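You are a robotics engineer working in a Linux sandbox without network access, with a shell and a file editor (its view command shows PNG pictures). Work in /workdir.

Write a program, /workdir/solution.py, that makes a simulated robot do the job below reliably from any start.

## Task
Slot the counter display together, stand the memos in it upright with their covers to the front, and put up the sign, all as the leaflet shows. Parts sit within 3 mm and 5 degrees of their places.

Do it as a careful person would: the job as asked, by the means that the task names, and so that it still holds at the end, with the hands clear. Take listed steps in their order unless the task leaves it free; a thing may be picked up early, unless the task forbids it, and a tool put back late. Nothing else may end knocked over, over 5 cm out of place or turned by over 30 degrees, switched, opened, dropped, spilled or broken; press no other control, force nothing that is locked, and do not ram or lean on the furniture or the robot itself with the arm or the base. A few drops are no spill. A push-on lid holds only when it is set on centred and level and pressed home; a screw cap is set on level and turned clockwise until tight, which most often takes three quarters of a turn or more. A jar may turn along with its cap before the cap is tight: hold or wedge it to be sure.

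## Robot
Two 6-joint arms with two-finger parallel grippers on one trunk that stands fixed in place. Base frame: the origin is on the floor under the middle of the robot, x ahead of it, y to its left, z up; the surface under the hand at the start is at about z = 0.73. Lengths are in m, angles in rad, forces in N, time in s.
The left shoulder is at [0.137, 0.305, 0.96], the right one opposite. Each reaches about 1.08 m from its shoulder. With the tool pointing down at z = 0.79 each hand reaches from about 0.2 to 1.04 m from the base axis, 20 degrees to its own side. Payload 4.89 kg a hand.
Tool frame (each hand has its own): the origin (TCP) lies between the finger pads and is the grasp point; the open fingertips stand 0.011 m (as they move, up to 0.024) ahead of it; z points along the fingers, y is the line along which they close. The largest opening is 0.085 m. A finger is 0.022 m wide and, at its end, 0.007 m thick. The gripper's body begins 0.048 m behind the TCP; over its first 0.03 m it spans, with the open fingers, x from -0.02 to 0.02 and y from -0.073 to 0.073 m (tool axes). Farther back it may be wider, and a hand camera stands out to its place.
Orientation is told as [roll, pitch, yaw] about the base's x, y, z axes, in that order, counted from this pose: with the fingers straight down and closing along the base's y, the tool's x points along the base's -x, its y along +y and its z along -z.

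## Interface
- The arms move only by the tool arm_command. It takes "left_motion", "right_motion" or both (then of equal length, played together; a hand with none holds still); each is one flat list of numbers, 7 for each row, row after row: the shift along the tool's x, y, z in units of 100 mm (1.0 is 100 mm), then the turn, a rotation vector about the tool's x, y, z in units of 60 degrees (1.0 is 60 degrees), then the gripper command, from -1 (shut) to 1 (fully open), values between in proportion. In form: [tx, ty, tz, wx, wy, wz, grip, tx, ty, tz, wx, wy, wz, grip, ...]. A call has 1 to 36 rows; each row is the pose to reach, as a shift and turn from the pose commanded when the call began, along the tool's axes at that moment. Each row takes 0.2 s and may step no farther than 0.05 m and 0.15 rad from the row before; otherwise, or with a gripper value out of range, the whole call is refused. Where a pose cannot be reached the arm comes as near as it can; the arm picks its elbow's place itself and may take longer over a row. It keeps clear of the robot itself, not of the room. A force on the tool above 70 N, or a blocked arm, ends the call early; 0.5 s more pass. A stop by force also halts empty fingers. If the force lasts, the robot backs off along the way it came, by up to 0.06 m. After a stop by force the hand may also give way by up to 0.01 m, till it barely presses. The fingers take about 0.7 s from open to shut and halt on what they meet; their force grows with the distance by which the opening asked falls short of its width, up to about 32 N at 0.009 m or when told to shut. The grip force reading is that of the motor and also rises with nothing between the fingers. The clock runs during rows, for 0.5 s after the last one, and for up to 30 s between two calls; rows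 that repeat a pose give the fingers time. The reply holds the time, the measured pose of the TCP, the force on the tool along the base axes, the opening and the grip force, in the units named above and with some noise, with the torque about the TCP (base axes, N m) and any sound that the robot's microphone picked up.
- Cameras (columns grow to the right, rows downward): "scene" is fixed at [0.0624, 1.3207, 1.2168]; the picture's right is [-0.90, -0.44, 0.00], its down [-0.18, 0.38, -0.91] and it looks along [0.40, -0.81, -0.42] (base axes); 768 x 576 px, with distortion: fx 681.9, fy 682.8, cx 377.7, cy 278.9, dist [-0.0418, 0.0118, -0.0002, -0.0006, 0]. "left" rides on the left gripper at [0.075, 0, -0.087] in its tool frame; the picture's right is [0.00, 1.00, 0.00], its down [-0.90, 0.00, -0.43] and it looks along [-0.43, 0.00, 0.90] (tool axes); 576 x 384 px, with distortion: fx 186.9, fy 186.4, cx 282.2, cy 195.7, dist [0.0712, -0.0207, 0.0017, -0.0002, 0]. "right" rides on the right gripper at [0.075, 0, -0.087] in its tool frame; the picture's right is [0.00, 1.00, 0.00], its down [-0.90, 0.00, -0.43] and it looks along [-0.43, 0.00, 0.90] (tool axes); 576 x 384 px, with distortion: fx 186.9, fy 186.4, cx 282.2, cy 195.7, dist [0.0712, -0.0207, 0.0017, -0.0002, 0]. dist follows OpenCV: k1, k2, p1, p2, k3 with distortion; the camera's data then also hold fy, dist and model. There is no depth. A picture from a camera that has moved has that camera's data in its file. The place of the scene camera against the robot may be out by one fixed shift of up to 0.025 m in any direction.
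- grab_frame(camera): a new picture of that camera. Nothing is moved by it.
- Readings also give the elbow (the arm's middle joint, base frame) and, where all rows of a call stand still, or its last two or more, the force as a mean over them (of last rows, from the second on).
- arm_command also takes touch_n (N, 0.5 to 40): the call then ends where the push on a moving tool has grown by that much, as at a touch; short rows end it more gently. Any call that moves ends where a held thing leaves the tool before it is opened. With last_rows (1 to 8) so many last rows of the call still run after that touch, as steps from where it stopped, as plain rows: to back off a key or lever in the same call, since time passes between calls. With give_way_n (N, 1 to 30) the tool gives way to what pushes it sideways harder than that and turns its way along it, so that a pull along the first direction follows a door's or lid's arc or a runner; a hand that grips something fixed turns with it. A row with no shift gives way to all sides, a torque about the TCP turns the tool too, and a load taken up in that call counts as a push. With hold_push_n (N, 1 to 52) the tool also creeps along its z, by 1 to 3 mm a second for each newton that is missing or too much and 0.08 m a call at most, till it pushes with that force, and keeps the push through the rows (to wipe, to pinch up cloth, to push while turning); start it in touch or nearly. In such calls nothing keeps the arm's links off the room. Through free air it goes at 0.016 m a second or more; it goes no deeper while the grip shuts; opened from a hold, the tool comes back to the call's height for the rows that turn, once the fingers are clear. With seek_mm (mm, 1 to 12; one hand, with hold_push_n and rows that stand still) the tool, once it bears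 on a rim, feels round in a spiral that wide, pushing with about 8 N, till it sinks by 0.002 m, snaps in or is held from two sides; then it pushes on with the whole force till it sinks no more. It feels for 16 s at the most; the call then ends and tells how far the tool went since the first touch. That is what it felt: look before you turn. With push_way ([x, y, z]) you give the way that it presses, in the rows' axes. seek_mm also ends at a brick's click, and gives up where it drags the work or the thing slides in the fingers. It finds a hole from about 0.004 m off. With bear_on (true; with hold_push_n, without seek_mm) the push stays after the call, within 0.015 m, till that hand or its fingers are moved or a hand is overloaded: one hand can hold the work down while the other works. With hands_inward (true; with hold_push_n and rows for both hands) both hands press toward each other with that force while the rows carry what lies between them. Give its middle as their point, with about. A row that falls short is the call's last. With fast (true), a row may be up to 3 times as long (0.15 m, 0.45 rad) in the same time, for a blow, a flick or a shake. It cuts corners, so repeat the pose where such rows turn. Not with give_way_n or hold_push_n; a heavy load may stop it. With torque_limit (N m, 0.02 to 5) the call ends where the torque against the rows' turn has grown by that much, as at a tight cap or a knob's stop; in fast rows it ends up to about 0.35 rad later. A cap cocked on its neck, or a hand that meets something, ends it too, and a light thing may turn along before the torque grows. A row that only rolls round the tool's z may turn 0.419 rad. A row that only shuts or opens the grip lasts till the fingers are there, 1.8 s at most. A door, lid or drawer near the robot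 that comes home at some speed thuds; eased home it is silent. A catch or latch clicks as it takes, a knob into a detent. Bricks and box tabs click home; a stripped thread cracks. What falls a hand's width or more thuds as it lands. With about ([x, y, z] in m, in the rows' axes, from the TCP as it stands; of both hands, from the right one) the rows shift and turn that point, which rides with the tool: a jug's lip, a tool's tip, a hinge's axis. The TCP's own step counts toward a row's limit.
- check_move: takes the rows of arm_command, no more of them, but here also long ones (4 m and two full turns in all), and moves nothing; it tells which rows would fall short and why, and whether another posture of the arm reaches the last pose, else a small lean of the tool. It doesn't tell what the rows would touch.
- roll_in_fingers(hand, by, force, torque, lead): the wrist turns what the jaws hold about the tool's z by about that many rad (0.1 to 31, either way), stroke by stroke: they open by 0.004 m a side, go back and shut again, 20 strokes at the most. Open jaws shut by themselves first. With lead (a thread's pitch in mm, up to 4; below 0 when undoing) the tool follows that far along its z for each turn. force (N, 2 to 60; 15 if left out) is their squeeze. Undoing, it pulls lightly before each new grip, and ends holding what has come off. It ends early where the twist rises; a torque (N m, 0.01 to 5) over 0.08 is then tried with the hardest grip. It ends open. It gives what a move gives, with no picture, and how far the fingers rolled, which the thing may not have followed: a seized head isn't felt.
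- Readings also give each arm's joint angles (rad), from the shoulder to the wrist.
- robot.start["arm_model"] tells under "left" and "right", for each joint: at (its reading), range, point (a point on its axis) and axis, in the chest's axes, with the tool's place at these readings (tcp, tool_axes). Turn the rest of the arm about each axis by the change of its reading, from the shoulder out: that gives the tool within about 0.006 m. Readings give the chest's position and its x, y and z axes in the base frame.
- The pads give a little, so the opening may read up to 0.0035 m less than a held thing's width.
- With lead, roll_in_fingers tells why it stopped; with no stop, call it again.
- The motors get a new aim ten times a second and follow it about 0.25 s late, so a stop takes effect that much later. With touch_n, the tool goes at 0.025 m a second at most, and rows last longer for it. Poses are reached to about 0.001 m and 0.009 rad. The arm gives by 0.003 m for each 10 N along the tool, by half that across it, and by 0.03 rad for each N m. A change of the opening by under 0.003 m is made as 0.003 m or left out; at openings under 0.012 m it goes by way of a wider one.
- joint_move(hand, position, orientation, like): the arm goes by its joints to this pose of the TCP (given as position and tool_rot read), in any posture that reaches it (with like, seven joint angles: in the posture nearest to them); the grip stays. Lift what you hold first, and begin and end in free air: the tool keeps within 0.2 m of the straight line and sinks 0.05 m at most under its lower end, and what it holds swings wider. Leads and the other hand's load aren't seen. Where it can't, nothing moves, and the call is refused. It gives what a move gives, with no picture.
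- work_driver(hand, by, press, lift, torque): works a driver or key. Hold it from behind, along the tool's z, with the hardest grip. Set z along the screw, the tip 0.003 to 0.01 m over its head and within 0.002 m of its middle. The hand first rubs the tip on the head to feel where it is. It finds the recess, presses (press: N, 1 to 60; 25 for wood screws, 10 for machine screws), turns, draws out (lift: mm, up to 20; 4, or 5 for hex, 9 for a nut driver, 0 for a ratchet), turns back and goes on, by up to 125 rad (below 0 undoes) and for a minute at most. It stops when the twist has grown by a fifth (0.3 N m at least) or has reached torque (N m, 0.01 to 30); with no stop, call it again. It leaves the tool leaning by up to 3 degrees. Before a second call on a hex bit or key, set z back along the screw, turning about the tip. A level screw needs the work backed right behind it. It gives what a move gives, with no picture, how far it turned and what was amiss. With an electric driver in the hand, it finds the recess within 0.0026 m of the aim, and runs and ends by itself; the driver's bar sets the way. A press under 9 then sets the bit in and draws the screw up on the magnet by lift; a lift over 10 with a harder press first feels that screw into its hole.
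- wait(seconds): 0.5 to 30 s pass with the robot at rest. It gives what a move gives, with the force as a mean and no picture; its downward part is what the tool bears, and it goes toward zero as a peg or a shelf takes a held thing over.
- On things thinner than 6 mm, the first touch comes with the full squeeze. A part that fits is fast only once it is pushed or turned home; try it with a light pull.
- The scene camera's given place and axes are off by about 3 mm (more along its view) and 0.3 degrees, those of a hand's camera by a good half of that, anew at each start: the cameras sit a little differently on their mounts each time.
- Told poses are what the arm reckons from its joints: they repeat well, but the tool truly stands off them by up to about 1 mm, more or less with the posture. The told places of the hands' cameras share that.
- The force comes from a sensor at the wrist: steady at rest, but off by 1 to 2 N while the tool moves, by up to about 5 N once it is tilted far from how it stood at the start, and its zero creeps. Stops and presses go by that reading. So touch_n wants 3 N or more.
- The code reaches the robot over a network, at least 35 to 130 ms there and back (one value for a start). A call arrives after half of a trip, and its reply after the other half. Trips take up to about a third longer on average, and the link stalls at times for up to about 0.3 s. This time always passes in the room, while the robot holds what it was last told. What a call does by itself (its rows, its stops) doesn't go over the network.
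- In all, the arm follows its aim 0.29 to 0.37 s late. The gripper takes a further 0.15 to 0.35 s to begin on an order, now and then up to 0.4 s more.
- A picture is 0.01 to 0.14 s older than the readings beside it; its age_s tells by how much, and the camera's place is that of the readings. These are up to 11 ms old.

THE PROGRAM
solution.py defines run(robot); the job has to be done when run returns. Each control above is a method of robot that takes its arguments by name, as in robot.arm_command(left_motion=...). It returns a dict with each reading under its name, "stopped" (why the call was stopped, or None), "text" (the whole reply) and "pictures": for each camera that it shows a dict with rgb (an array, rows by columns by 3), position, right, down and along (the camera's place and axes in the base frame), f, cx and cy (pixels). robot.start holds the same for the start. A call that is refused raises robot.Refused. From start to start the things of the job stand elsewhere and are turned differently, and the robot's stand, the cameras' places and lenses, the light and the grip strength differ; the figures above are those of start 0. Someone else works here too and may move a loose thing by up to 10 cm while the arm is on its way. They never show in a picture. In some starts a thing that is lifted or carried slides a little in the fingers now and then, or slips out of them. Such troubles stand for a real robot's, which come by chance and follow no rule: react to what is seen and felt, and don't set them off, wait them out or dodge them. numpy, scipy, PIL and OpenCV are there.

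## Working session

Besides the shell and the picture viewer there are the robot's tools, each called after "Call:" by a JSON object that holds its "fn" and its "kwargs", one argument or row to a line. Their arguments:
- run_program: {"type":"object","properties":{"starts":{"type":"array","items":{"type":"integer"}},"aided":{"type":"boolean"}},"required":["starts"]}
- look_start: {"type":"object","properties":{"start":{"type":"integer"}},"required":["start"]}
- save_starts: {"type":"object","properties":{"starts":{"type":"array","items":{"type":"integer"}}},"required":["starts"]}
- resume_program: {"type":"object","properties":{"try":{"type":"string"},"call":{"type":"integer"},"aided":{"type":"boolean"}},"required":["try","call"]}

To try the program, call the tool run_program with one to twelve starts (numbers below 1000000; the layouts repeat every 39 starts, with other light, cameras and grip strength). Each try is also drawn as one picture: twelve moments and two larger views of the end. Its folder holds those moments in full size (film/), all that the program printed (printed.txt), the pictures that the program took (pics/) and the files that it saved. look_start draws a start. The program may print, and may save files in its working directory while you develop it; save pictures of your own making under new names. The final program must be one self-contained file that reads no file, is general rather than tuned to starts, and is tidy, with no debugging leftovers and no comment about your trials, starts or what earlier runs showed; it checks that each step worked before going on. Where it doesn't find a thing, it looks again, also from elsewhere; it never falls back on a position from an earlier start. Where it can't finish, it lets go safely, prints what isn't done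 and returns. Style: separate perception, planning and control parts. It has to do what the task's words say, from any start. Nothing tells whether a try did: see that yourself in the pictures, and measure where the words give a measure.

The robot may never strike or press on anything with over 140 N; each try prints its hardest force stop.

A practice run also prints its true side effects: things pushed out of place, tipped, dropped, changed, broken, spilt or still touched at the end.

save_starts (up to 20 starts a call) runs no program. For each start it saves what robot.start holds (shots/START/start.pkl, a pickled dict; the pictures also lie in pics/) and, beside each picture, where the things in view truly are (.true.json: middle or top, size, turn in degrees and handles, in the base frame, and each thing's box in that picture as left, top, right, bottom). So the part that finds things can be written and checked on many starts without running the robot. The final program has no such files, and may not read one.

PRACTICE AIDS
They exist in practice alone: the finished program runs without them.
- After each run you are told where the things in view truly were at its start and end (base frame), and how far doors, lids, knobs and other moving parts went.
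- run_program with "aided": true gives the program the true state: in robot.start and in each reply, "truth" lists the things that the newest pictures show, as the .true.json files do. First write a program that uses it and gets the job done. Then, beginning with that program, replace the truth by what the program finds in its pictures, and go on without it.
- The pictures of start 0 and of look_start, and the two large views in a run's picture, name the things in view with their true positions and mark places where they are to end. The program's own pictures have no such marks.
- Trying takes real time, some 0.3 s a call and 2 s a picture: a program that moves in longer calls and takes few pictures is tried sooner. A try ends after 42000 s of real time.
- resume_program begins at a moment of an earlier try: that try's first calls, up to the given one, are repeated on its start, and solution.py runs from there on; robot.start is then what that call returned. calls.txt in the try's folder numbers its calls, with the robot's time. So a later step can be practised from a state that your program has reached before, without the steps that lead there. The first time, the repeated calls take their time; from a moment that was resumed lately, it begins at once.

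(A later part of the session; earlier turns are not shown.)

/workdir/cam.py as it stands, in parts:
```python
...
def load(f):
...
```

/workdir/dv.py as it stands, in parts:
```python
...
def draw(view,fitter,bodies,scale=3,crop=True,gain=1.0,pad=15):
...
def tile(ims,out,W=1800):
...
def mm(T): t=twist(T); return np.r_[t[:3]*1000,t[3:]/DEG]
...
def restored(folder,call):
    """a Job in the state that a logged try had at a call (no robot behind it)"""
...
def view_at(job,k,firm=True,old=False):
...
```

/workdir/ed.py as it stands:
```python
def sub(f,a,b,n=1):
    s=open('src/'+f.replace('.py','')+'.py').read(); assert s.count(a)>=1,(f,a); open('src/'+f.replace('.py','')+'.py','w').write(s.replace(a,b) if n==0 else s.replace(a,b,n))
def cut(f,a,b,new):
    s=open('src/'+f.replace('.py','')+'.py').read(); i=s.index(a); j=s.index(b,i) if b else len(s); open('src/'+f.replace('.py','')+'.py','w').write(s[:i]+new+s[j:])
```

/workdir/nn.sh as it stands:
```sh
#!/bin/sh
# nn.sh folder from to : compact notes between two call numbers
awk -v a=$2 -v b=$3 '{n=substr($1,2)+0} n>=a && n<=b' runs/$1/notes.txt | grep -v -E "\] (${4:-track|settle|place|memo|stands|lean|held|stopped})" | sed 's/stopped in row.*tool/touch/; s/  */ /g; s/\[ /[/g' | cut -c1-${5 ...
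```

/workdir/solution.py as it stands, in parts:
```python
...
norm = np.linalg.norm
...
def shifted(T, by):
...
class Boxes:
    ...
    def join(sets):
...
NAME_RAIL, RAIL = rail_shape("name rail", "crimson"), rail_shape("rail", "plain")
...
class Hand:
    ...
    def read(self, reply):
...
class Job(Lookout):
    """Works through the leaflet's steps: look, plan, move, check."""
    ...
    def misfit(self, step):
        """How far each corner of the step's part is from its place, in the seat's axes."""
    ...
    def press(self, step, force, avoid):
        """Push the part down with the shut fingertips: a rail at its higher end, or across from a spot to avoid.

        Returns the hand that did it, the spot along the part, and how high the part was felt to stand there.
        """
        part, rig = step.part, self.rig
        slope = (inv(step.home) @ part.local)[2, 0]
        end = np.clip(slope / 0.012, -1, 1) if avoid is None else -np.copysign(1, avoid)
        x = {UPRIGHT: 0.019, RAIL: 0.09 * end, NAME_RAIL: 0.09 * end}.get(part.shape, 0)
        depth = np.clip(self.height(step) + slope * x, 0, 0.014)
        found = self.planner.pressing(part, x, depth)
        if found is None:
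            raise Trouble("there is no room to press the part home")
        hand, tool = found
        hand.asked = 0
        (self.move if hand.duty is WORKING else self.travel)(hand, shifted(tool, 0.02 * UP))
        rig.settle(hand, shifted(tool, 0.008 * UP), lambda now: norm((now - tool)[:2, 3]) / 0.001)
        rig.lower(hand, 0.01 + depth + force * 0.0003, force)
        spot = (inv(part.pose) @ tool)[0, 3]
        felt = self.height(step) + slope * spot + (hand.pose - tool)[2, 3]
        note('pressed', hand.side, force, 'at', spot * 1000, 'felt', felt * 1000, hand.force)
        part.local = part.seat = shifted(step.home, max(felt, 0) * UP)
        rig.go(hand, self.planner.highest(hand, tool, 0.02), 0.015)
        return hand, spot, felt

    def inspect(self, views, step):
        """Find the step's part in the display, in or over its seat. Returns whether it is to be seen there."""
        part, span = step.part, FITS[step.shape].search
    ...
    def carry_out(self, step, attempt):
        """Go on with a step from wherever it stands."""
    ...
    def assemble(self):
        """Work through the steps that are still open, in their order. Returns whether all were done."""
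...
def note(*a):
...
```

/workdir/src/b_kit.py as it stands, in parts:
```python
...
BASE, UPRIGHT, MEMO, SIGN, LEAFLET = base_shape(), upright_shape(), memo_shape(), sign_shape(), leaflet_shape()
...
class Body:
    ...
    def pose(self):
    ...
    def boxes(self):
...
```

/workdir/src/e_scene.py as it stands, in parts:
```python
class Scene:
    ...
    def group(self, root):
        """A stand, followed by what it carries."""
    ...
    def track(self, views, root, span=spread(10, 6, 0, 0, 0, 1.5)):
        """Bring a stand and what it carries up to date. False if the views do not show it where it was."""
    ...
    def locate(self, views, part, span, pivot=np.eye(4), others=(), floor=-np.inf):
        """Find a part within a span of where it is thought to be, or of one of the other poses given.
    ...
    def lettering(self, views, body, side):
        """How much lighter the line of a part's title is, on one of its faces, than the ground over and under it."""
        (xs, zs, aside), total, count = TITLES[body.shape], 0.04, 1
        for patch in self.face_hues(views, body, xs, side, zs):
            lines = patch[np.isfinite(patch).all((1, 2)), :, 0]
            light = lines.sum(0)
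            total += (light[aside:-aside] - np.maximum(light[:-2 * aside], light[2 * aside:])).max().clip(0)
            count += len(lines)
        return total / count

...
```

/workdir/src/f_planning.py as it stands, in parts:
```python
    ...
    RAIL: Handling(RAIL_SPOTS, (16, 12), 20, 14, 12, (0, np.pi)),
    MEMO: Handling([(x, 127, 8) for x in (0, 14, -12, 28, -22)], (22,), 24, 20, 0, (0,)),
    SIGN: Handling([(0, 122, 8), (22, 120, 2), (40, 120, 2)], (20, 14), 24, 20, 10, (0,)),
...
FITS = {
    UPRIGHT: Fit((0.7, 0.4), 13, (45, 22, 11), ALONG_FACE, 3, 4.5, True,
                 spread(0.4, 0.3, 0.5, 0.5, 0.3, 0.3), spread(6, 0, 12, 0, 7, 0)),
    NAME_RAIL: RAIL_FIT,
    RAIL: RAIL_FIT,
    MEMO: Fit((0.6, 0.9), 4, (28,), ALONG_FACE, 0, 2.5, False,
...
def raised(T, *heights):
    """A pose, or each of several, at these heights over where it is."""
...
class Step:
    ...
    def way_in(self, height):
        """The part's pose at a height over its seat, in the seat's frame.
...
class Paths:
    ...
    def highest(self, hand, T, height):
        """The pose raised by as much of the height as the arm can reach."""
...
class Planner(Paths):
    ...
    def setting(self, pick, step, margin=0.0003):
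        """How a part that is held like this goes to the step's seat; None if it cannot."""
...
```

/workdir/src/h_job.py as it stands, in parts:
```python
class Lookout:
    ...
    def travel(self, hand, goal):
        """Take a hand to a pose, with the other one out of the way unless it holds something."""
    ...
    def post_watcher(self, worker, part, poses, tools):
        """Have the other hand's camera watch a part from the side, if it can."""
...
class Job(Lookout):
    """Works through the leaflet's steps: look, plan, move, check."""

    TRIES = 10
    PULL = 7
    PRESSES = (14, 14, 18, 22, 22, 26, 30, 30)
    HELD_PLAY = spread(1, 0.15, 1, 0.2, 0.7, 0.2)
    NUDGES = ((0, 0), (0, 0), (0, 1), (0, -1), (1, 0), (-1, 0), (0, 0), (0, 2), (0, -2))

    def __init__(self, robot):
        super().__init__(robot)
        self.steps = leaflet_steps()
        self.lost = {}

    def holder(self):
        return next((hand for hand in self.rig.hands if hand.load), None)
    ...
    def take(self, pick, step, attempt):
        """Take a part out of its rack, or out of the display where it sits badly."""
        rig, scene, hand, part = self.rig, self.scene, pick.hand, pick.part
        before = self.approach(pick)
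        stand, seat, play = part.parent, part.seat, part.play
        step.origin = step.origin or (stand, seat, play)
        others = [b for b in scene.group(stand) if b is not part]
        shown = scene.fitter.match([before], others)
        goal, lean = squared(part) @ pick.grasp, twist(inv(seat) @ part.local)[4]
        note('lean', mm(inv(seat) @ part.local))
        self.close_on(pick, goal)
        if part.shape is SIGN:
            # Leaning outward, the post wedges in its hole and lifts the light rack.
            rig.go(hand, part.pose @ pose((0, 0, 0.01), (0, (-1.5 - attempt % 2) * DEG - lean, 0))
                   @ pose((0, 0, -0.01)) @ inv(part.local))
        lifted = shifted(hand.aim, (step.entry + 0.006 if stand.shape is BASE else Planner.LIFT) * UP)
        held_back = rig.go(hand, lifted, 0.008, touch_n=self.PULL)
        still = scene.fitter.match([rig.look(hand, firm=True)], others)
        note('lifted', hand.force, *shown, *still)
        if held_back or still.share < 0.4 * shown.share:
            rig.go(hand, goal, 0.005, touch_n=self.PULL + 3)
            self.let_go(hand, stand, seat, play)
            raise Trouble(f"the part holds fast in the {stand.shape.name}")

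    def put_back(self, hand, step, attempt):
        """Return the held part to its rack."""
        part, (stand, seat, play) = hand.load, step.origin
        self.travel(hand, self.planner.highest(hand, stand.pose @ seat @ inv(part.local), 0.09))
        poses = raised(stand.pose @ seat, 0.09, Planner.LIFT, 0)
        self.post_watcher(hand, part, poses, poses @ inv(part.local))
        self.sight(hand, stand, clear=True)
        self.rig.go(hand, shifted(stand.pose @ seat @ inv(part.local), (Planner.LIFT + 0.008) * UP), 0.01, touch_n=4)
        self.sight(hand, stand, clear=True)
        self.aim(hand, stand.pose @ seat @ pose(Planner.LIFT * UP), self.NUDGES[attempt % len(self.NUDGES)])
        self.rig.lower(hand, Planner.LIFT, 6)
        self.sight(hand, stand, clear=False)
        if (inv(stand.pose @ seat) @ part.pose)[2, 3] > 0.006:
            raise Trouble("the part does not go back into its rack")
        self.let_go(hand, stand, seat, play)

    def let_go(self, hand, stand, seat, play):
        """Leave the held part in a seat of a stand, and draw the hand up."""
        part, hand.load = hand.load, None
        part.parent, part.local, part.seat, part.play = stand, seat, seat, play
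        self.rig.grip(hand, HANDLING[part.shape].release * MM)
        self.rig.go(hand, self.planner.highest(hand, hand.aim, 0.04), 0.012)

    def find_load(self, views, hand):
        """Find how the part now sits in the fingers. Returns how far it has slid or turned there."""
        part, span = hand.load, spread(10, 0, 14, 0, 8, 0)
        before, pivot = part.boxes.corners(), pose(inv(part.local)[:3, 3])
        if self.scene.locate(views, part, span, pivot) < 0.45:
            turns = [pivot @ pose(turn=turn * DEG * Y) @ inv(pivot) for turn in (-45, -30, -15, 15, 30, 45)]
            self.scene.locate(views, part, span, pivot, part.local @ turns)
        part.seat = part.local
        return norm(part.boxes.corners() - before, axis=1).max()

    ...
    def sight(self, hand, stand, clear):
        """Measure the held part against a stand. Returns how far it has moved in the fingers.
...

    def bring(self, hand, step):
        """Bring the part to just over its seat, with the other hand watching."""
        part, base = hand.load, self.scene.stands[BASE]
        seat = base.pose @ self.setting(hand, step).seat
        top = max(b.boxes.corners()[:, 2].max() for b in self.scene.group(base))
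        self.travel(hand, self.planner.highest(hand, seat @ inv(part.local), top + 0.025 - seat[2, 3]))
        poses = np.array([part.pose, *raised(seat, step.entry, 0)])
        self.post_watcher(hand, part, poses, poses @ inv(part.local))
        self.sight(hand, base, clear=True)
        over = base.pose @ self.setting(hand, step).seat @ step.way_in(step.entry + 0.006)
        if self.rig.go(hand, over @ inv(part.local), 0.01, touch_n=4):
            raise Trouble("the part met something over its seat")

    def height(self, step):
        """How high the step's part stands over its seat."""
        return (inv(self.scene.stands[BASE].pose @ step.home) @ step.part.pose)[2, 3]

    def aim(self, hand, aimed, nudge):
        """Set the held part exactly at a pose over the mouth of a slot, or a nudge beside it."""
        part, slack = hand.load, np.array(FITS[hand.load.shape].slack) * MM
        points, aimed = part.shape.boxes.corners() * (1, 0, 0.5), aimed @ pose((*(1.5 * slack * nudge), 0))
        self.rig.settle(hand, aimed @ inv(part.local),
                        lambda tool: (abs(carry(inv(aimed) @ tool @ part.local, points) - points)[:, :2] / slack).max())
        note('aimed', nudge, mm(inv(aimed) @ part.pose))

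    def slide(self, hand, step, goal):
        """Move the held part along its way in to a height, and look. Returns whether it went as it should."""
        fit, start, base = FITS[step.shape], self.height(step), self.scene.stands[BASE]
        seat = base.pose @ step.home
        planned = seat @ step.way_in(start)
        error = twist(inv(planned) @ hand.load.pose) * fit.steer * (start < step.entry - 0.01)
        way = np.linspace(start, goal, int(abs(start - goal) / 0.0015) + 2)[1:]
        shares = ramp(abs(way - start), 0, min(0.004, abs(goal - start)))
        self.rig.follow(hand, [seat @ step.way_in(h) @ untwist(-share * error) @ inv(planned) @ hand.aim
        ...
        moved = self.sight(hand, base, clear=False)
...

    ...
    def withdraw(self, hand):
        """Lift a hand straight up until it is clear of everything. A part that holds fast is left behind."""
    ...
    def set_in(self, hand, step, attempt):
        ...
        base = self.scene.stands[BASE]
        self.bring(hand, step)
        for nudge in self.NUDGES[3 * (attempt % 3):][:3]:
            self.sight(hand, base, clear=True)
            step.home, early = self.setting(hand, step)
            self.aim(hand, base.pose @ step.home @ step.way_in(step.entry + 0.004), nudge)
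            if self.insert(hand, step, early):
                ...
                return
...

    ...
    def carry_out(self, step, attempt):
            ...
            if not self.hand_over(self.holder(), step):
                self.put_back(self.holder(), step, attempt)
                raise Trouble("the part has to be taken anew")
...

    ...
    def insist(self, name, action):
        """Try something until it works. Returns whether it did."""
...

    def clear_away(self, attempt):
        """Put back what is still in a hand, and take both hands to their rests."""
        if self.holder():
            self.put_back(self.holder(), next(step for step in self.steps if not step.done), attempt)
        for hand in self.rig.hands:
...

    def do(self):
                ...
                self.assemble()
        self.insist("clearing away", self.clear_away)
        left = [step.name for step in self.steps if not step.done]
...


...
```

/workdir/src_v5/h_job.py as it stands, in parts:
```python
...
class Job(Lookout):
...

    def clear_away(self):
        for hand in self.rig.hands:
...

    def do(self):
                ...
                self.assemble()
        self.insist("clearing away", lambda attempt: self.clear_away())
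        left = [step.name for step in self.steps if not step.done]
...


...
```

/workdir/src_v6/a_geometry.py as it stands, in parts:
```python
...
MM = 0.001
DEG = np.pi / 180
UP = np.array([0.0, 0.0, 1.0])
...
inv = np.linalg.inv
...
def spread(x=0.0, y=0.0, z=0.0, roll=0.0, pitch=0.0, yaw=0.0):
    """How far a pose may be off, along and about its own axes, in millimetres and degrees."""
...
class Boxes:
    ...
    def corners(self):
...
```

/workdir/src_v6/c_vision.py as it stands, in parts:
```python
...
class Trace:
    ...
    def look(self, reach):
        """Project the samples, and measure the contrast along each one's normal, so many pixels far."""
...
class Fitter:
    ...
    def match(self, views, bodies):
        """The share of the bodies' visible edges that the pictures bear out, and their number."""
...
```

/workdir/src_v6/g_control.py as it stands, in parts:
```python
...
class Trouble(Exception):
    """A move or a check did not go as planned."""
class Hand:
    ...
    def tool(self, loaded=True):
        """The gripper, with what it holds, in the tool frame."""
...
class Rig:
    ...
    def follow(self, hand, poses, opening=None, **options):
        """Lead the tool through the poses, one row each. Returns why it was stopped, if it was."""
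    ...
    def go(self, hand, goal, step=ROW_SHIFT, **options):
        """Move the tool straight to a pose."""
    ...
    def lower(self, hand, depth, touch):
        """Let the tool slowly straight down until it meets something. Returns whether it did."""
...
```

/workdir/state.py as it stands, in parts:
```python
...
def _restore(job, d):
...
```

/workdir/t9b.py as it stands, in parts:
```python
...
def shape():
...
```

```bash
cd /workdir && cat > e_tmp.py <<'EOF'
from ed import *
sub('e_scene','TITLES[body.shape], 0.04, 1','TITLES[body.shape], 0.0, 1')
# 6. the rack may have been drawn a little aside
sub('h_job','''        still = scene.fitter.match([rig.look(hand, firm=True)], others)
''','''        after = rig.look(hand, firm=True)
        scene.track([after], stand, spread(4, 4, 0, 0, 0, 1.5))
        still = scene.fitter.match([after], others)
''')
# 2. put_back
cut('h_job','    def put_back(self','    def let_go','''    def put_back(self, hand, step):
        """Return the held part to its rack."""
        part, (stand, seat, play) = hand.load, step.origin
        mouth = stand.shape.boxes.corners()[:, 2].max() - seat[2, 3] + 0.004
        self.bring(hand, stand, seat, mouth)
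        for nudge in self.NUDGES:
            self.sight(hand, stand, clear=True)
            self.aim(hand, stand.pose @ seat @ pose(mouth * UP), self.RACK_SLACK, nudge)
            self.rig.lower(hand, mouth, 4)
            self.sight(hand, stand, clear=False)
            if (inv(stand.pose @ seat) @ part.pose)[2, 3] < mouth / 2:
                self.let_go(hand, stand, seat, play)
                return
            self.withdraw(hand)
        raise Trouble("the part does not go back into its rack")

''')
sub('h_job','self.put_back(self.holder(), step, attempt)','self.put_back(self.holder(), step)')
sub('h_job','next(step for step in self.steps if not step.done), attempt)','next(step for step in self.steps if not step.done))')
sub('h_job','    def clear_away(self, attempt):','    def clear_away(self):')
sub('h_job','self.insist("clearing away", self.clear_away)','self.insist("clearing away", lambda attempt: self.clear_away())')
sub('h_job','    NUDGES = (','    RACK_SLACK = (0.7, 0.35)\n    NUDGES = (')
cut('h_job','    def bring(self','    def height(self','''    def bring(self, hand, stand, seat, entry):
        """Bring the held part over a seat of a stand, and look at it there with the other hand watching."""
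        part, seat = hand.load, stand.pose @ seat
        top = max(b.boxes.corners()[:, 2].max() for b in self.scene.group(stand))
        self.travel(hand, self.planner.highest(hand, seat @ inv(part.local), top + 0.025 - seat[2, 3]))
        poses = np.array([part.pose, *raised(seat, entry, 0)])
        self.post_watcher(hand, part, poses, poses @ inv(part.local))
        self.sight(hand, stand, clear=True)

    def hover(self, hand, over):
        """Bring the held part from high up to a pose just over a seat."""
        if self.rig.go(hand, over @ inv(hand.load.local), 0.01, touch_n=4):
            raise Trouble("the part met something over its seat")

''')
sub('h_job','''        self.bring(hand, stand, seat, mouth)
''','''        self.bring(hand, stand, seat, mouth)
        self.hover(hand, stand.pose @ seat @ pose((mouth + 0.006) * UP))
''')
sub('h_job','''        self.bring(hand, step)
''','''        self.bring(hand, base, self.setting(hand, step).seat, step.entry)
        self.hover(hand, base.pose @ self.setting(hand, step).seat @ step.way_in(step.entry + 0.006))
''')
sub('h_job','''    def aim(self, hand, aimed, nudge):
        """Set the held part exactly at a pose over the mouth of a slot, or a nudge beside it."""
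        part, slack = hand.load, np.array(FITS[hand.load.shape].slack) * MM
''','''    def aim(self, hand, aimed, slack, nudge):
        """Set the held part, within a slack in millimetres, at a pose over a slot or a nudge beside it."""
        part, slack = hand.load, np.array(slack) * MM
''')
sub('h_job','step.way_in(step.entry + 0.004), nudge)','step.way_in(step.entry + 0.004), FITS[step.shape].slack, nudge)')
# 1. wide search in the fingers
cut('h_job','        if self.scene.locate(views, part, span, pivot) < 0.45:','        part.seat = part.local\n        return norm','''        if self.scene.locate(views, part, span, pivot) < 0.58:
            slips = [pivot @ pose(turn=turn * DEG * Y) @ inv(pivot) @ pose(-drop * MM * Z)
                     for turn in (-40, -24, -10, 0, 10, 24, 40) for drop in (0, 16)]
            self.scene.locate(views, part, span, pivot, part.local @ slips)
''')
sub('h_job','(start < step.entry - 0.01)','(start < step.entry - 0.006)')
EOF
python3 e_tmp.py; cat t39.py; python3 - <<'EOF'
import pickle
for r in ('249','266','270'): print(r,sorted(pickle.load(open(f'/workdir/runs/017_start{r}/states.pkl','rb'))))
EOF
```

```text
from dv import *
import dv; dv.note=lambda *a:None
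job=restored('017_start249',321); P=job.planner
job=restored('017_start249',816); P=job.planner; h=job.holder(); step=next(s for s in job.steps if not s.done); pick=h.pick()
print(mm(pick.grasp))
home=job.scene.stands[BASE].pose@step.seat@pick.grasp; ob=P.obstacles(h,[pick.part])
print(step.release_heights(home[None],ob,.0003), P.strain(h,raised(home,0,step.entry+.008)), h.arm.joints(raised(home,0,step.entry+.008)),P.is_clear(h,raised(home,0,step.entry+.008),gripper_boxes(.008),ob,.0003))
print(gripper_boxes(.02).at(home).gaps(ob))
249 [4, 50, 65, 110, 121, 178, 225, 272, 321, 336, 380, 424, 472, 507, 543, 582, 619, 653, 691, 728, 767, 785, 793, 801, 809, 816, 836, 840, 852, 864, 876]
266 [4, 48, 63, 107, 154, 198, 241, 292, 332, 337, 364, 369, 374, 379, 384, 389, 394, 399]
270 [4, 49, 96, 163, 210, 263, 314, 359, 405, 450, 484, 521, 558, 595, 629, 667, 726, 776, 828, 877, 926, 976, 1026, 1074, 1123, 1172, 1191, 1212, 1230, 1248]
```

```bash
cd /workdir && sed -i 's/(start < step.entry - 0.006)/(start < step.entry)/' src/h_job.py && cat > t42.py <<'EOF'
from dv import *
import time
for st,ks in ((785,(790,791,792)),(793,(798,799,800)),(801,(806,807,808)),(809,(814,815,816))):
    job=restored('017_start249',st); h=job.holder()
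    views=[view_at(job,k,firm=(k==ks[0])) for k in ks]
    job.scene.track(views,job.scene.stands[BASE]); t=time.time(); T=h.load.local
    print(job.find_load(views,h), time.time()-t, mm(inv(T)@h.load.local))
tile([draw(v,job.scene.fitter,[h.load]) for v in views],'v/a.jpg')
EOF
python3 t42.py 2>&1 | cut -c1-330
```

```text
track base 0.7692618560834928 1279 [ 0.31 -0.09  0.01] | 0.7438518817571602 429 [-0.2  0.   0. ] | 0.7902434227940687 445 [ 1.7  0.7 -0.7] | 0.7662856046697515 974 [ 0.5 -0.  -0.3]
locate memo 0.39589771097786497 0.37840252295635884 [-0.1  -0.06 -0.24  0.03  0.3   0.08] 0.62/83 0.16/93 0.43/107
locate memo 0.3981737939620198 0.39184573470728673 0.1512882862456558 0.14435166743246464 0.127347453316351 0.12277109653580535 0.21818771486228158 0.28048850597874814 0.20849677485049753 0.27461746294405703 0.3057532450035798 0.3144574638489054 0.32214239809893785 0.30549325183037884 0.3581737939620198 0.3518457347072867 0.3691
0.03389413626167019 2.172785520553589 [ -4.47   0.08 -24.36   0.09   8.07   0.28]
track base 0.7746561022794127 1372 [-0.06  0.28 -0.02] | 0.7633298766389586 416 [-0.2  0.1 -0. ] | 0.7889482188308367 553 [ 1.7  0.2 -0.8] | 0.7684740360878153 976 [ 0.4  0.1 -0.3]
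locate memo 0.4064333347419798 0.37779080155715894 [ 0.31 -0.07 -0.52  0.03  0.4   0.09] 0.61/83 0.21/94 0.42/108
locate memo 0.4097355907370444 0.38637096193014525 0.12081630221071304 0.09057691504285643 0.10430189098303061 0.09015963767397232 0.205068128860964 0.29397607319268093 0.20852837101081254 0.30055162430191973 0.30052398556457066 0.33581476161594537 0.3223999654439346 0.34311586698798696 0.36973559073704443 0.3463709619301452 0.3
0.03184246039576867 1.5301718711853027 [ -4.32   0.14 -24.4    0.23   6.79   0.18]
track base 0.7732295254294247 1365 [-0.08 -0.05  0.01] | 0.7575423909488024 415 [-0.2  0.1 -0. ] | 0.7854957156550627 550 [ 1.7  0.3 -1. ] | 0.7711080800991117 975 [ 0.5  0.  -0.5]
locate memo 0.4036024666135721 0.3665562758300441 [-0.05  0.06 -0.18 -0.07  0.5  -0.02] 0.61/85 0.21/94 0.41/108
locate memo 0.40445694921723857 0.3658875149262175 0.10912171616537017 0.11189901486846983 0.10194997251917287 0.09598170826311327 0.20235785806872397 0.25592544709078785 0.21327897922802067 0.29957027940109066 0.30563917432127086 0.3239579210857481 0.32575572009404735 0.3354349851943699 0.3644569492172386 0.3258875149262175 0.3
0.02990049257389768 1.359384298324585 [ -4.79   0.15 -23.57  -0.03   6.15   0.08]
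track base 0.7759453526792593 1366 [ 0.24  0.25 -0.04] | 0.7584553471474139 420 [-0.2  0.2 -0. ] | 0.7917326711192642 544 [ 1.8  0.3 -0.8] | 0.7715240241545805 975 [ 0.3  0.1 -0.6]
locate memo 0.37105188590179283 0.37921356346432916 [ 3.73  0.23 -2.46  0.28  0.   -0.39] 0.58/88 0.29/93 0.40/108
locate memo 0.4277511411335375 0.43310018914797094 0.1251930595953732 0.10198661454017231 0.10385674874261797 0.11662217069712187 0.19803067590272855 0.24598192406284208 0.1652694782305403 0.25406615194027854 0.28659122780930574 0.33165690672394504 0.29027684733124104 0.3632087775117325 0.38775114113353754 0.3931001891479709 0.3
0.03439765624491801 1.8094635009765625 [ -8.13   0.8  -21.99   0.21  10.38  -0.11]
```

View /workdir/v/a.jpg

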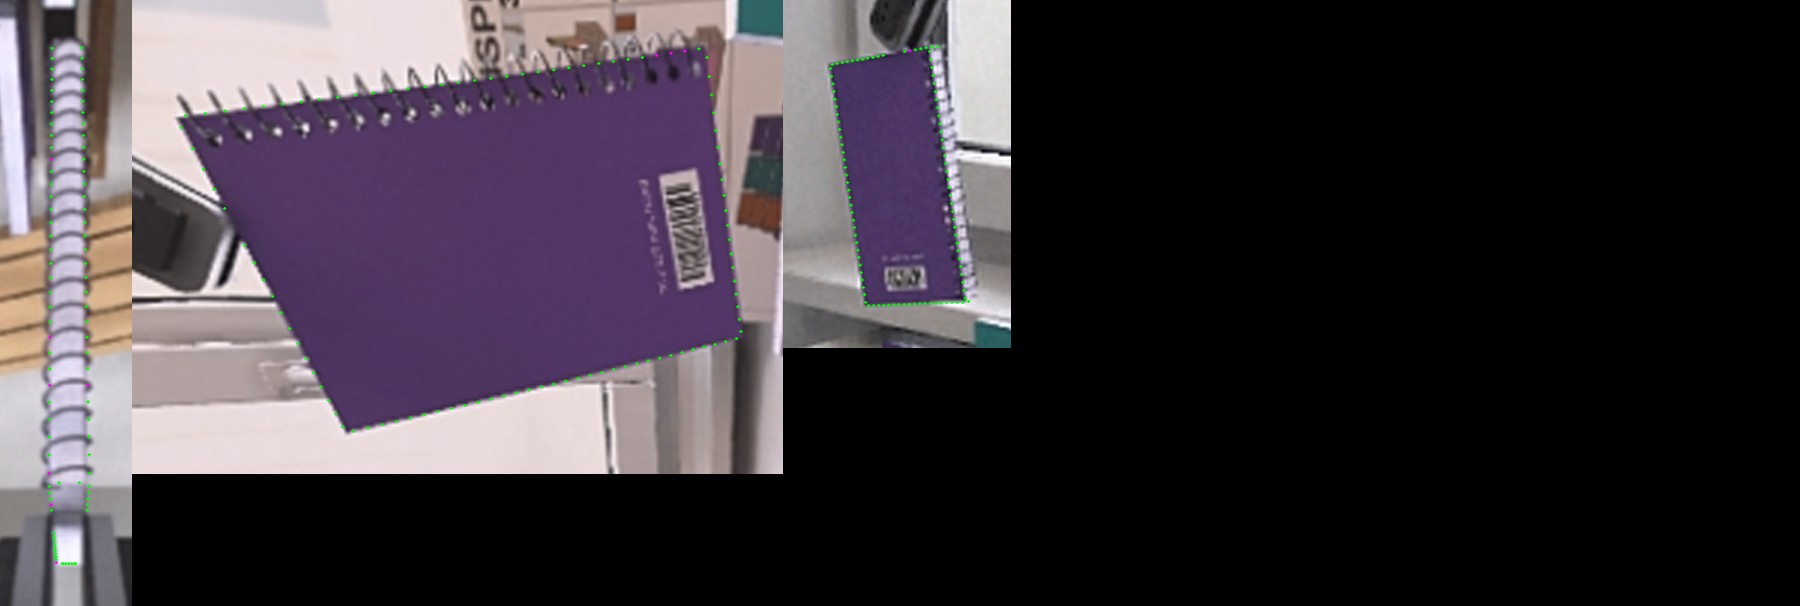

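```bash
cd /workdir && sed -i 's/(0, 14, -12, 28, -22)\], (22,), 24/(0, 14, -12, 28, -22)], (25,), 24/' src/f_planning.py && grep -H -E "DROP|left the" runs/01[2-7]_start*/notes.txt | cut -c6-150; cat t32.py; python3 t32.py 017 | cut -c1-200 | head -40
```

```text
012_start132/notes.txt:[162] TROUBLE upright 3 the upright has left the fingers
012_start132/notes.txt:[162] DROP upright [ 785.8   117.7   873.9  -145.6   102.14    4.91]
013_start157/notes.txt:[191] TROUBLE upright 2 the upright has left the fingers
013_start157/notes.txt:[191] DROP upright [670.37  25.21 772.11   0.21  -0.11 -62.62]
013_start157/notes.txt:[684] TROUBLE rail 3 the rail has left the fingers
013_start157/notes.txt:[684] DROP rail [640.54 186.83 981.55  -4.89 -34.18 -68.21]
013_start160/notes.txt:[793] TROUBLE upright 4 the upright has left the fingers
013_start160/notes.txt:[793] DROP upright [ 498.18  596.94  911.35    5.3   -18.   -164.71]
015_start157/notes.txt:[255] TROUBLE name rail the name rail has left the fingers
015_start157/notes.txt:[255] DROP name rail [927.14 198.59 772.2    0.14  -0.13 -50.38]
016_start207/notes.txt:[466] TROUBLE rail 2 the rail has left the fingers
016_start207/notes.txt:[466] DROP rail [ 751.75 -292.01  993.31   30.19    0.2   -58.23]
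016_start219/notes.txt:[164] TROUBLE upright 3 the upright has left the fingers
016_start219/notes.txt:[164] DROP upright [645.45  16.03 818.    -0.01  -0.02 -70.39]
016_start219/notes.txt:[228] TROUBLE upright 4 the upright has left the fingers
016_start219/notes.txt:[228] DROP upright [608.    -0.81 771.61   0.16  -0.09 -70.  ]
016_start219/notes.txt:[342] TROUBLE rail 1 the rail has left the fingers
016_start219/notes.txt:[342] DROP rail [996.64 220.58 772.4   -0.    -0.   -19.77]
017_start249/notes.txt:[121] TROUBLE upright 2 the upright has left the fingers
017_start249/notes.txt:[121] DROP upright [703.08 106.24 771.6    0.16  -0.09 -69.5 ]
017_start249/notes.txt:[840] TROUBLE purple memo of row 3 the memo has left the fingers
017_start249/notes.txt:[840] DROP memo [ 636.85 -112.81  979.53    6.75   18.75 -119.97]
import glob,re
for f in sorted(glob.glob('runs/01[5-7]_start*/notes.txt')):
    L=open(f).read().split('\n'); out=[]; name=''; first=False
    for i,l in enumerate(L):
        if '] == ' in l: name=l.split('== ')[1].split(' [')[0]; first=True; n=0
        if '] held' in l and first:
            v=float(l.split('held ')[1].split()[0]); n+=1
            loc=[x for x in L[i-2:i] if 'locate' in x][-1]
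            sh=[float(x) for x in re.findall(r' (-?\d\.\d\d)(?= )',loc.split('[',2)[1] if False else loc[loc.index('locate'):loc.index('[',3)])]
            if v>3 or max(sh)<.52: out.append('%s %s %.0f %.2f %s'%(l.split()[0],name,v,max(sh),re.sub(r' +',' ',loc[loc.index('[',3):])))
            if n>=2: first=False
        if 'DROP' in l: out.append(l[:22]+' '+name)
    if out: print(f[5:17]); print('   '+'\n   '.join(out))
015_start156
   [56] upright 1 left 6 0.67 [ 0.19 0.61 -5.35 -0.28 -1.1 -0.27] 0.74/122 0.74/175 0.67/190
   [678] orange memo of row 3 left 6 0.69 [-1.23 -0.05 -5.44 -0.13 0.43 -0.11] 0.82/31 0.61/96 0.80/144
   [1134] sign left 8 0.75 [ 6.58 0.24 -4.1 -0.31 -3.64 0.03] 0.77/104 0.83/156 0.76/198
   [1448] sign left 9 0.74 [ 7.03 0.05 -4.93 -0.16 -4.05 0.03] 0.76/101 0.83/156 0.76/191
   [1662] sign left 4 0.76 [ 2.07 -0.13 -2.79 -0. -1.57 0.03] 0.80/66 0.72/60 0.77/173
015_start157
   [79] upright 1 right 16 0.68 [ 2.83 0.23 -13.76 -0.22 -2.53 -0.12] 0.74/88 0.70/193 0.77/62
   [125] upright 2 right 5 0.71 [ 3.39 0.35 -1.75 -0.39 -2.64 -0.46] 0.79/110 0.66/173 0.69/155
   [255] DROP name rail [ name rail left
   [280] name rail left 3 0.66 [-0.82 -0.29 -2.23 0.18 -0.33 -0.28] 0.84/48 0.63/237 0.65/219
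   [683] teal memo of row 1 right 17 0.65 [ -1.64 -0.22 -15.68 0.08 1.65 -0.18] 0.63/62 0.55/95 0.82/137
   [756] orange memo of row 2 right 14 0.81 [ -1.49 0.21 -13.53 0.16 0.23 -0.14] 0.81/31 0.90/95 0.82/134
   [1058] sign left 4 0.72 [ 3.54 -0.04 -2.47 0.21 -2.04 -0.06] 0.86/40 0.71/158 0.69/157
015_start159
   [244] name rail left 3 0.80 [ 2.8 0.03 0.51 0.06 0.12 -0.25] 0.84/60 0.80/231 0.78/241
015_start163
   [632] teal memo of row 2 right 4 0.81 [ 3.41 0.21 0.68 -0.07 -0.12 0.05] 0.58/46 0.92/96 0.92/96
   [775] purple memo of row 3 right 3 0.81 [ 2.99 0.03 0.18 0.04 -0.05 0.2 ] 0.68/51 0.88/95 0.91/96
   [914] sign right 3 0.73 [-3.01 0.11 1.58 -0.12 0.98 0.12] 0.56/103 0.77/203 0.80/160
   [1129] sign right 4 0.74 [-3.06 0.07 2.15 -0.04 0.77 0.15] 0.53/103 0.79/200 0.82/159
015_start167
   [339] rail 1 left 1 0.48 [ 0.33 0. -0. 0.04 -0.44 -0.02] 0.70/48 0.43/238 0.00/0
   [388] rail 2 left 0 0.49 [ 0.05 0.02 -0.35 0.05 -0.05 -0.05] 0.74/48 0.44/239 0.00/0
   [428] rail 3 left 2 0.49 [ 1.28 0.06 -0.33 -0.04 -0.53 -0.04] 0.76/46 0.44/238 0.00/0
016_start202
   [445] rail 3 left 6 0.64 [-5.24 -0.04 2.17 0.11 0.28 -0.17] 0.83/44 0.60/182 0.72/176
016_start207
   [313] rail 1 left 1 0.51 [ 0.15 0.05 -0.4 -0.01 -0.14 0.07] 0.53/61 0.47/234 0.57/129
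   [466] DROP rail [ 751. rail 2 right
016_start210
   [140] upright 2 right 16 0.67 [ -1.76 -0. -15.4 0.08 0.33 0.25] 0.82/101 0.65/197 0.71/109
016_start212
   [222] upright 2 right 8 0.72 [ 2.07 -0.11 -6.36 0.06 -2.15 -0.02] 0.68/96 0.84/191 0.73/196
   [313] upright 4 left 7 0.68 [-1.65 0.26 -6.36 -0.23 0.41 -0.14] 0.76/81 0.70/164 0.00/0
016_start215
   [69] upright 1 left 2 0.49 [ 0.92 -0.27 -1.14 0.03 -0.72 -0.39] 0.61/92 0.61/167 0.33/189
   [73] upright 1 left 1 0.50 [ 0.12 0.07 -0.49 0.04 0.06 0.25] 0.74/95 0.64/150 0.27/190
   [122] upright 2 left 3 0.49 [-1.56 0.05 -2.65 -0.1 0.62 -0.11] 0.76/82 0.61/168 0.26/184
016_start219
```

```bash
cd /workdir && cat > mkres.py <<'EOF'
"""mkres.py folder:call ... [script.py] : solution.py that restores the state at one of these calls and runs script's go(job) (default: job.assemble())"""
import sys,pickle,glob,base64
L=[]; script='def go(job): job.assemble()\n'
for a in sys.argv[1:]:
    if a.endswith('.py'): script=open(a).read(); continue
    folder,k=a.split(':'); folder='runs/'+folder; k=int(k); st=pickle.load(open(folder+'/states.pkl','rb'))
    if k not in st: sys.exit('have '+str(sorted(st)))
    log=pickle.load(open(folder+'/log.pkl','rb')); start=log[0][2]
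    r=next(log[j][2] for j in range(k,-1,-1) if 'left_position' in log[j][2])
    L.append((st[k],{x:start[x] for x in ('arm_model','chest position')},list(r['left_position'])+list(r['right_position'])))
src=''.join(open(f).read() for f in sorted(glob.glob('src/[a-z]_*.py')))+script
src+='''
def run(robot):
    import pickle, base64
    if 'left_position' not in robot.start:
        robot.start.update(robot.wait(seconds=0.5))
    here = np.r_[robot.start['left_position'], robot.start['right_position']]
    state, model, _ = min(pickle.loads(base64.b64decode(%r)), key=lambda e: norm(here - e[2]))
    robot.start.update(model)
    job = Job(robot); _restore(job, state); go(job)
'''%base64.b64encode(pickle.dumps(L))
open('solution.py','w').write(src+open('state.py').read()+open('harness.py').read())
EOF
cat > x_go.py <<'EOF'
def go(job):
    step = next(s for s in job.steps if not s.done)
    print(job.insist(step.name, lambda attempt: job.carry_out(step, attempt)))
EOF
python3 mkres.py 017_start266:337 017_start249:785 x_go.py && python3 -m py_compile solution.py
```

```text
(no output)
```

Call:
{"fn": "resume_program", "kwargs": {
  "try": "017_start266",
  "call": 337
}}

```text
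start 266: the program ran to its end; ended at 646 s after 56 calls; force stops 0; side effects: none; picture: runs/018_start266/film.png
truly, at the start (base frame, m): display base middle [0.81, -0.168, 0.766], turned 63.0 degrees; slotted upright middle [0.774, 0.078, 0.789], turned -136.0 degrees; slotted upright middle [0.745, 0.05, 0.789], turned -136.0 degrees; slotted upright middle [0.717, 0.022, 0.789], turned -136.0 degrees; slotted upright middle [0.688, -0.005, 0.789], turned -136.0 degrees; name rail middle [0.945, 0.014, 0.756], turned -39.0 degrees; slotted rail middle [0.968, 0.042, 0.756], turned -39.0 degrees; slotted rail middle [0.99, 0.07, 0.756], turned -39.0 degrees; slotted rail middle [1.013, 0.097, 0.756], turned -39.0 degrees; pocket memo middle [0.567, -0.267, 0.799], turned -123.0 degrees; pocket memo middle [0.384, -0.322, 0.799], turned -160.0 degrees; pocket memo middle [0.497, -0.221, 0.799], turned -123.0 degrees; pocket memo middle [0.413, -0.401, 0.799], turned -160.0 degrees; pocket memo middle [0.461, -0.198, 0.799], turned -123.0 degrees; pocket memo middle [0.602, -0.289, 0.799], turned -123.0 degrees; pocket memo middle [0.399, -0.361, 0.799], turned -160.0 degrees
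truly, at the end (base frame, m): display base middle [0.78, -0.169, 0.766], turned 80.0 degrees; slotted upright middle [0.756, -0.299, 0.787], turned 80.0 degrees; slotted upright middle [0.788, -0.125, 0.787], turned 80.0 degrees; slotted upright middle [0.803, -0.039, 0.787], turned 79.0 degrees; slotted upright middle [0.772, -0.212, 0.787], turned 79.0 degrees; name rail middle [0.808, -0.174, 0.762], turned 80.0 degrees; slotted rail middle [0.968, 0.043, 0.756], turned -39.0 degrees; slotted rail middle [0.991, 0.071, 0.756], turned -39.0 degrees; slotted rail middle [0.79, -0.171, 0.792], turned -100.0 degrees; pocket memo middle [0.567, -0.267, 0.799], turned -123.0 degrees; pocket memo middle [0.384, -0.322, 0.799], turned -160.0 degrees; pocket memo middle [0.497, -0.221, 0.799], turned -123.0 degrees; pocket memo middle [0.413, -0.401, 0.799], turned -160.0 degrees; pocket memo middle [0.461, -0.198, 0.799], turned -123.0 degrees; pocket memo middle [0.602, -0.289, 0.799], turned -123.0 degrees; pocket memo middle [0.399, -0.361, 0.799], turned -160.0 degrees
True
```

```bash
cd /workdir && sh nn.sh 018_start266 0 900 'track|stands|STATE|settle|locate|stopped' 150; cat runs/018_start266/printed.txt
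```

```text
[3] sits rail 0.73 [0.65 0.83 16.31] 23.70 [2.85 2.88 -0.38]
[7] pressed left 14 at -92.42 felt 16.51 [-0.5 0. 1.5]
[8] watcher [80.73 116.85 161.42]
[12] sits rail 0.72 [0.09 1.25 15.91] 18.60 [4.02 0.99 -0.28]
[15] pressed left 14 at -92.42 felt 16.04 [-0.4 0. 0.4]
[19] sits rail 0.66 [0.37 1.35 12.87] 18.89 [3.77 2.32 -0.22]
[22] pressed left 18 at -92.42 felt 15.78 [0. -0.8 2.1]
[26] sits rail 0.67 [0.4 1.39 12.74] 19.08 [3.63 2.44 -0.23]
[29] pressed left 22 at -92.42 felt 15.49 [-1. -0.4 3.2]
[33] sits rail 0.65 [0.45 1.39 12.54] 18.95 [3.41 2.48 -0.23]
[36] pressed left 22 at -92.42 felt 15.59 [-1. -0.3 3.3]
[40] sits rail 0.67 [0.51 1.43 12.42] 18.99 [3.25 2.54 -0.23]
[44] pressed left 26 at -92.42 felt 15.39 [-1.1 0.9 3.4]
[48] sits rail 0.67 [0.67 1.41 11.98] 19.06 [2.7 2.76 -0.23]
[52] pressed left 30 at -92.42 felt -0.69 [-2. 2.8 14.7]
[56] sits rail 0.78 [0.2 0.54 0.71] 1.00 [2.49 -0.07 0.03]
[56] real 112.95 cpu 5.61
True
```

Call:
{"fn": "resume_program", "kwargs": {
  "try": "017_start249",
  "call": 785
}}

```text
start 249: the program ran to its end; ended at 1335 s after 24 calls; force stops 0; side effects: none; picture: runs/019_start249/film.png
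truly, at the start (base frame, m): display base middle [0.874, 0.03, 0.766], turned 39.0 degrees; slotted upright middle [0.815, 0.149, 0.789], turned -159.0 degrees; slotted upright middle [0.778, 0.134, 0.789], turned -159.0 degrees; slotted upright middle [0.74, 0.12, 0.789], turned -159.0 degrees; slotted upright middle [0.703, 0.106, 0.789], turned -159.0 degrees; name rail middle [1.032, 0.198, 0.756], turned -31.0 degrees; slotted rail middle [1.05, 0.229, 0.756], turned -31.0 degrees; slotted rail middle [1.069, 0.26, 0.756], turned -31.0 degrees; slotted rail middle [1.087, 0.291, 0.756], turned -31.0 degrees; pocket memo middle [0.72, -0.173, 0.799], turned -137.0 degrees; pocket memo middle [0.598, -0.196, 0.799], turned -166.0 degrees; pocket memo middle [0.663, -0.111, 0.799], turned -137.0 degrees; pocket memo middle [0.618, -0.278, 0.799], turned -166.0 degrees; pocket memo middle [0.634, -0.081, 0.799], turned -137.0 degrees; pocket memo middle [0.749, -0.203, 0.799], turned -137.0 degrees; pocket memo middle [0.608, -0.237, 0.799], turned -166.0 degrees
truly, at the end (base frame, m): display base middle [0.832, 0.033, 0.766], turned 44.0 degrees; slotted upright middle [0.738, -0.059, 0.787], turned 44.0 degrees; slotted upright middle [0.864, 0.063, 0.787], turned 44.0 degrees; slotted upright middle [0.927, 0.124, 0.787], turned 44.0 degrees; slotted upright middle [0.801, 0.002, 0.787], turned 44.0 degrees; name rail middle [0.852, 0.012, 0.762], turned 44.0 degrees; slotted rail middle [0.839, 0.026, 0.792], turned 44.0 degrees; slotted rail middle [0.813, 0.053, 0.822], turned 44.0 degrees; slotted rail middle [0.826, 0.039, 0.822], turned 44.0 degrees; pocket memo middle [0.769, -0.029, 0.835], turned 44.0 degrees; pocket memo middle [0.819,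 0.046, 0.865], turned 44.0 degrees; pocket memo middle [0.91, 0.08, 0.805], turned 44.0 degrees; pocket memo middle [0.756, -0.015, 0.865], turned 44.0 degrees; pocket memo middle [0.847, 0.02, 0.805], turned 44.0 degrees; pocket memo middle [0.896, 0.095, 0.835], turned 44.0 degrees; pocket memo middle [0.784, -0.042, 0.805], turned 45.0 degrees
True
```

```bash
cd /workdir && sh nn.sh 019_start249 0 900 'track|stands|STATE|settle|stopped|locate' 150; python3 t38.py 017
```

```text
[2] watcher [-49.17 182.54 201.66]
[6] held 33.63 [-0.15 0.01 0.21 0.02 0.76 -0.03]
[10] held 2.83 [-0.05 0.05 0.22 0.21 0.02 0.05]
[11] aimed (0, 0) [-0.56 0.2 0.96 0.29 0.23 -0.11]
[15] held 0.63 [0.28 -0.01 -0.02 -0.02 -0.02 0.01]
[15] slid 28.00 [-0.2 -0.46 27.77 0.17 0.16 0.08] [-0.5 0.6 -0.4] 0.63
[19] held 0.48 [0.09 -0. -0.05 -0.01 0. 0.01]
[19] slid -4.00 [-0.2 0.03 0.12 0.07 0.01 0.14] [0.1 0.6 -0.4] 0.48
[24] sits memo 0.80 [-0.33 0.35 0.08] 0.11 [-0.15 -0.02 0.29]
[24] real 61.63 cpu 5.61
235 0L@-11 a0.1 30(0.7) 17(-0.1) 8(-0.9,2°) s-0.1 p1 s-0.1 | 1L@-1 a-0.1 28(-0.5) 14(-0.1,2°) 5(-1.0,3°) s-0.1 p2 s0.1 | 2L@-2 a0.3 28(0.1) 14(0.1,2°) s0.7 p2 s0.2 | 3L@-15 a0.3 27(-0.2) 10(-1.2,3°) s0.0 p2 s-0.2 p1 s-0.4
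241 0L@-2 a-0.8 29(-0.1) 15(0.0,1°) 2(-0.1,1°) s-0.1 p-0 s0.0 | 1L@-4 a0.5 30(1.5,-1°) 14(0.6,1°) s1.0 p-0 s0.8 | 2L@-27 a-0.5 31(-0.9) 19(-1.3) 19(-1.2) s-1.3 p20 s-1.4 p20 s-1.5 p20 s-1.4 p19 s-1.5 p19 s-1.5 p19 s-1.5 p19 s-1.5 p20 s-1.5 | 2R@0 a0.3 28(-0.6) 16(-0.7) 11(-0.9,3°) s0.1 p0 s0.1 | 3L@-115 a-0.0 28(0.0) 11(-0.8,3°) s0.4 p1 s0.0
246 0L@-2 a0.4 29(0.2) 14(-1.1) 5(-1.3,2°) s-0.3 p-0 s0.0 | 1L@-13 a-0.6 28(-0.7) 13(0.0,1°) 6(-0.1,1°) s0.1 p0 s-0.4 | 2L@-25 a0.2 29(-0.2) 16(0.3) 11(-0.1,3°) s1.1 p-0 s0.7 | 3L@-15 a-0.1 29(0.1) 10(0.2) s0.3 p-1 s0.7
249 0L@-68 a0.5 30(0.6) 13(-0.8,1°) 3(-0.7,1°) s-0.4 p0 s-0.2 | 1L@-4 | 1L@-4 a-0.3 30(-0.4) 14(-0.4,2°) 1(-0.2) s-0.1 | 2L@-69 a0.3 29(0.3) 13(-0.4,2°) s0.1 p1 s0.7 | 3L@-70 a0.2 29(0.7) 9(-0.1,1°) s0.1 p0 s0.1
250 0L@-11 a0.1 29(0.1,1°) 14(-0.2,2°) s0.4 p1 s0.1 | 1L@-2 a-0.3 30(0.7) 12(0.6,1°) 2(1.0) 2(1.2,1°) s0.3 p0 s0.0 | 2L@-1 a-0.3 28(0.1) 16(-0.4) 9(-0.5,3°) s1.0 p1 s0.5 | 3L@-3 a0.1 29(-0.4) 12(0.8,2°) s1.1 p0 s0.3
251 0L@-3 a0.0 30(0.5) 12(-0.0,2°) s0.2 p2 s0.1 | 1L@-3 a0.5 31(1.1) 12(-0.5,1°) s0.2 p2 s0.1 | 2L@-15 a0.4 30(0.4) 13(0.1,1°) 1(0.2) s0.2 p1 s0.1 | 3L@-26 a-0.2 30(0.1) 16(-0.6,2°) s0.4 p15 s0.2 p15 s0.3 p14 s0.4 p13 s0.3 p0 s0.3
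254 0L@0 a0.5 30(0.9) 13(0.4,1°) 4(0.1,2°) s0.7 p0 s-0.1 | 1L@0 a0.1 29(-0.5) 15(-0.6,1°) 0(-0.1) s-0.0 | 2L@0 a0.4 30(0.2) 13(-0.2,2°) s0.4 p1 s0.0 | 3L@0 a0.8 28(0.7) 12(0.5,2°) s1.0 p0 s0.3
255 0L@-2 a0.3 28(0.1) 16(0.3,2°) s0.7 p0 s0.5 | 1L@-3 a-0.0 29(0.4) 15(0.3,1°) s0.8 p0 s0.7 | 2L@-4 a0.5 28(1.0) 15(0.6,1°) 8(0.5,1°) 0(0.7) s0.6 | 3L@-70 a-0.3 30(-0.9) 11(1.2,-1°) s0.9 p2 s0.7 p-0 s0.1
263 0L@-68 a-0.1 29(0.1) 15(0.1) 2(0.1) s0.0 p0 s-0.1 | 1L@-69 a-0.1 29(-0.6,1°) s0.4 p9 s0.5 p0 s-0.1 | 2L@-70 a0.0 28(-0.1) 14(-0.6) -0(-0.0) s-0.1 | 3L@-81 a-0.6 28(-0.5) 11(-0.5) s-0.6 p-0 s0.2
266 0R@-81 a-0.1 28(-0.1) 13(-0.2,1°) 8(-0.1,1°) s-0.0 p-0 s0.0 | 1L@-4 a-0.2 28(0.6,-2°) s-0.6 p12 s0.9 s0.7 s0.7 p16 s0.4 p15 s0.4 p15 s0.6 s0.5 s0.5 s0.5 s0.5 s0.5 s0.5 s0.6
268 0L@-79 a-0.5 30(-0.3) 15(-0.5,1°) 4(-0.7,1°) s-0.2 p0 s-0.1 | 1L@-80 a0.2 30(0.4) 14(0.3) 2(0.2) s0.2 p0 s0.1 | 2L@-27 a-0.1 28(-0.4) 13(-0.7,2°) s0.2 p0 s0.0 | 3L@-29 a0.0 28(-0.3) 10(-1.3,2°) s-0.6 p0 s-0.1
270 0L@-77 a0.5 27(-0.2,2°) s0.5 p15 s0.6 p1 s0.1 | 1L@-4 a-0.6 30(-1.0) 14(-0.6,1°) s-0.1 p1 s-0.3 | 2L@-4 a-0.7 29(-0.5) 14(-0.8,1°) s0.2 p1 s-0.1 | 3L@-26 a0.5 28(0.2) 12(-0.2,2°) s0.6 p1 s-0.0
```

```bash
cd /workdir && cat >> src/g_control.py <<'EOF'


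    def rub(self, hand, across, force):
        """Keep the tool pushing straight down while it goes a few millimetres to and fro."""
        poses = [shifted(hand.aim, k * MM * across) for k in (0, 0, 0, 1, 2, 3, 3, 1, -1, -2, -3, -3, -1, 0, 0, 0)]
        self.follow(hand, poses, hold_push_n=force, push_way=(-UP @ hand.aim[:3, :3]).tolist())
        hand.aim = hand.pose
EOF
cat > e_tmp.py <<'EOF'
from ed import *
sub('g_control','\n\n\n    def rub','\n\n    def rub')
sub('h_job','''        rig.lower(hand, 0.01 + depth + force * 0.0003, force)
        spot = (inv(part.pose) @ tool)[0, 3]
        felt = self.height(step) + slope * spot + (hand.pose - tool)[2, 3]
''','''        rig.lower(hand, 0.01 + depth + force * 0.0003, force)
        spot = (inv(part.pose) @ tool)[0, 3]
        level = tool[2, 3] - self.height(step) - slope * spot
        if part.shape in (RAIL, NAME_RAIL) and hand.pose[2, 3] > level + 0.006:
            # The rail rests on a tooth beside its notch.
            note('rub', (hand.pose[2, 3] - level) * 1000)
            rig.rub(hand, -np.sign(self.misfit(step)[:, 1].mean()) * (part.parent.pose @ step.home)[:3, 1], force)
            note('rubbed', (hand.pose[2, 3] - level) * 1000, hand.force)
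        felt = hand.pose[2, 3] - level
''')
sub('h_job','PRESSES = (14, 14, 18, 22, 22, 26, 30, 30)','PRESSES = (14, 14, 18, 22, 26, 30, 34, 34)')
EOF
python3 e_tmp.py; tail -22 src/g_control.py; python3 mkres.py 017_start266:337 017_start249:816 x_go.py && python3 -m py_compile solution.py
```

```text
        """Bring the tool so near a pose that the misfit of its reading is under 1.

        The arm comes to rest on a coarse grid of poses, so the aim is varied a little from try to try.
        """
        self.go(hand, goal, 0.02)
        bias, most = np.zeros(6), spread(2, 2, 2, 0.7, 0.7, 0.7)
        for k in range(tries):
            if misfit(hand.pose) < 1 + 0.15 * k:
                break
            bias = np.clip(bias + 0.5 * twist(inv(hand.pose) @ goal), -most, most)
            self.go(hand, goal @ untwist(bias + self.dither.uniform(-1, 1, 6) * spread(0.7, 0.3, 0, 0.15, 0.1, 0.1)))
        note('settle', k, misfit(hand.pose))

    def lower(self, hand, depth, touch):
        """Let the tool slowly straight down until it meets something. Returns whether it did."""
        return bool(self.go(hand, shifted(hand.aim, -depth * UP), 0.0015, touch_n=touch))

    def rub(self, hand, across, force):
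        """Keep the tool pushing straight down while it goes a few millimetres to and fro."""
        poses = [shifted(hand.aim, k * MM * across) for k in (0, 0, 0, 1, 2, 3, 3, 1, -1, -2, -3, -3, -1, 0, 0, 0)]
        self.follow(hand, poses, hold_push_n=force, push_way=(-UP @ hand.aim[:3, :3]).tolist())
        hand.aim = hand.pose
```

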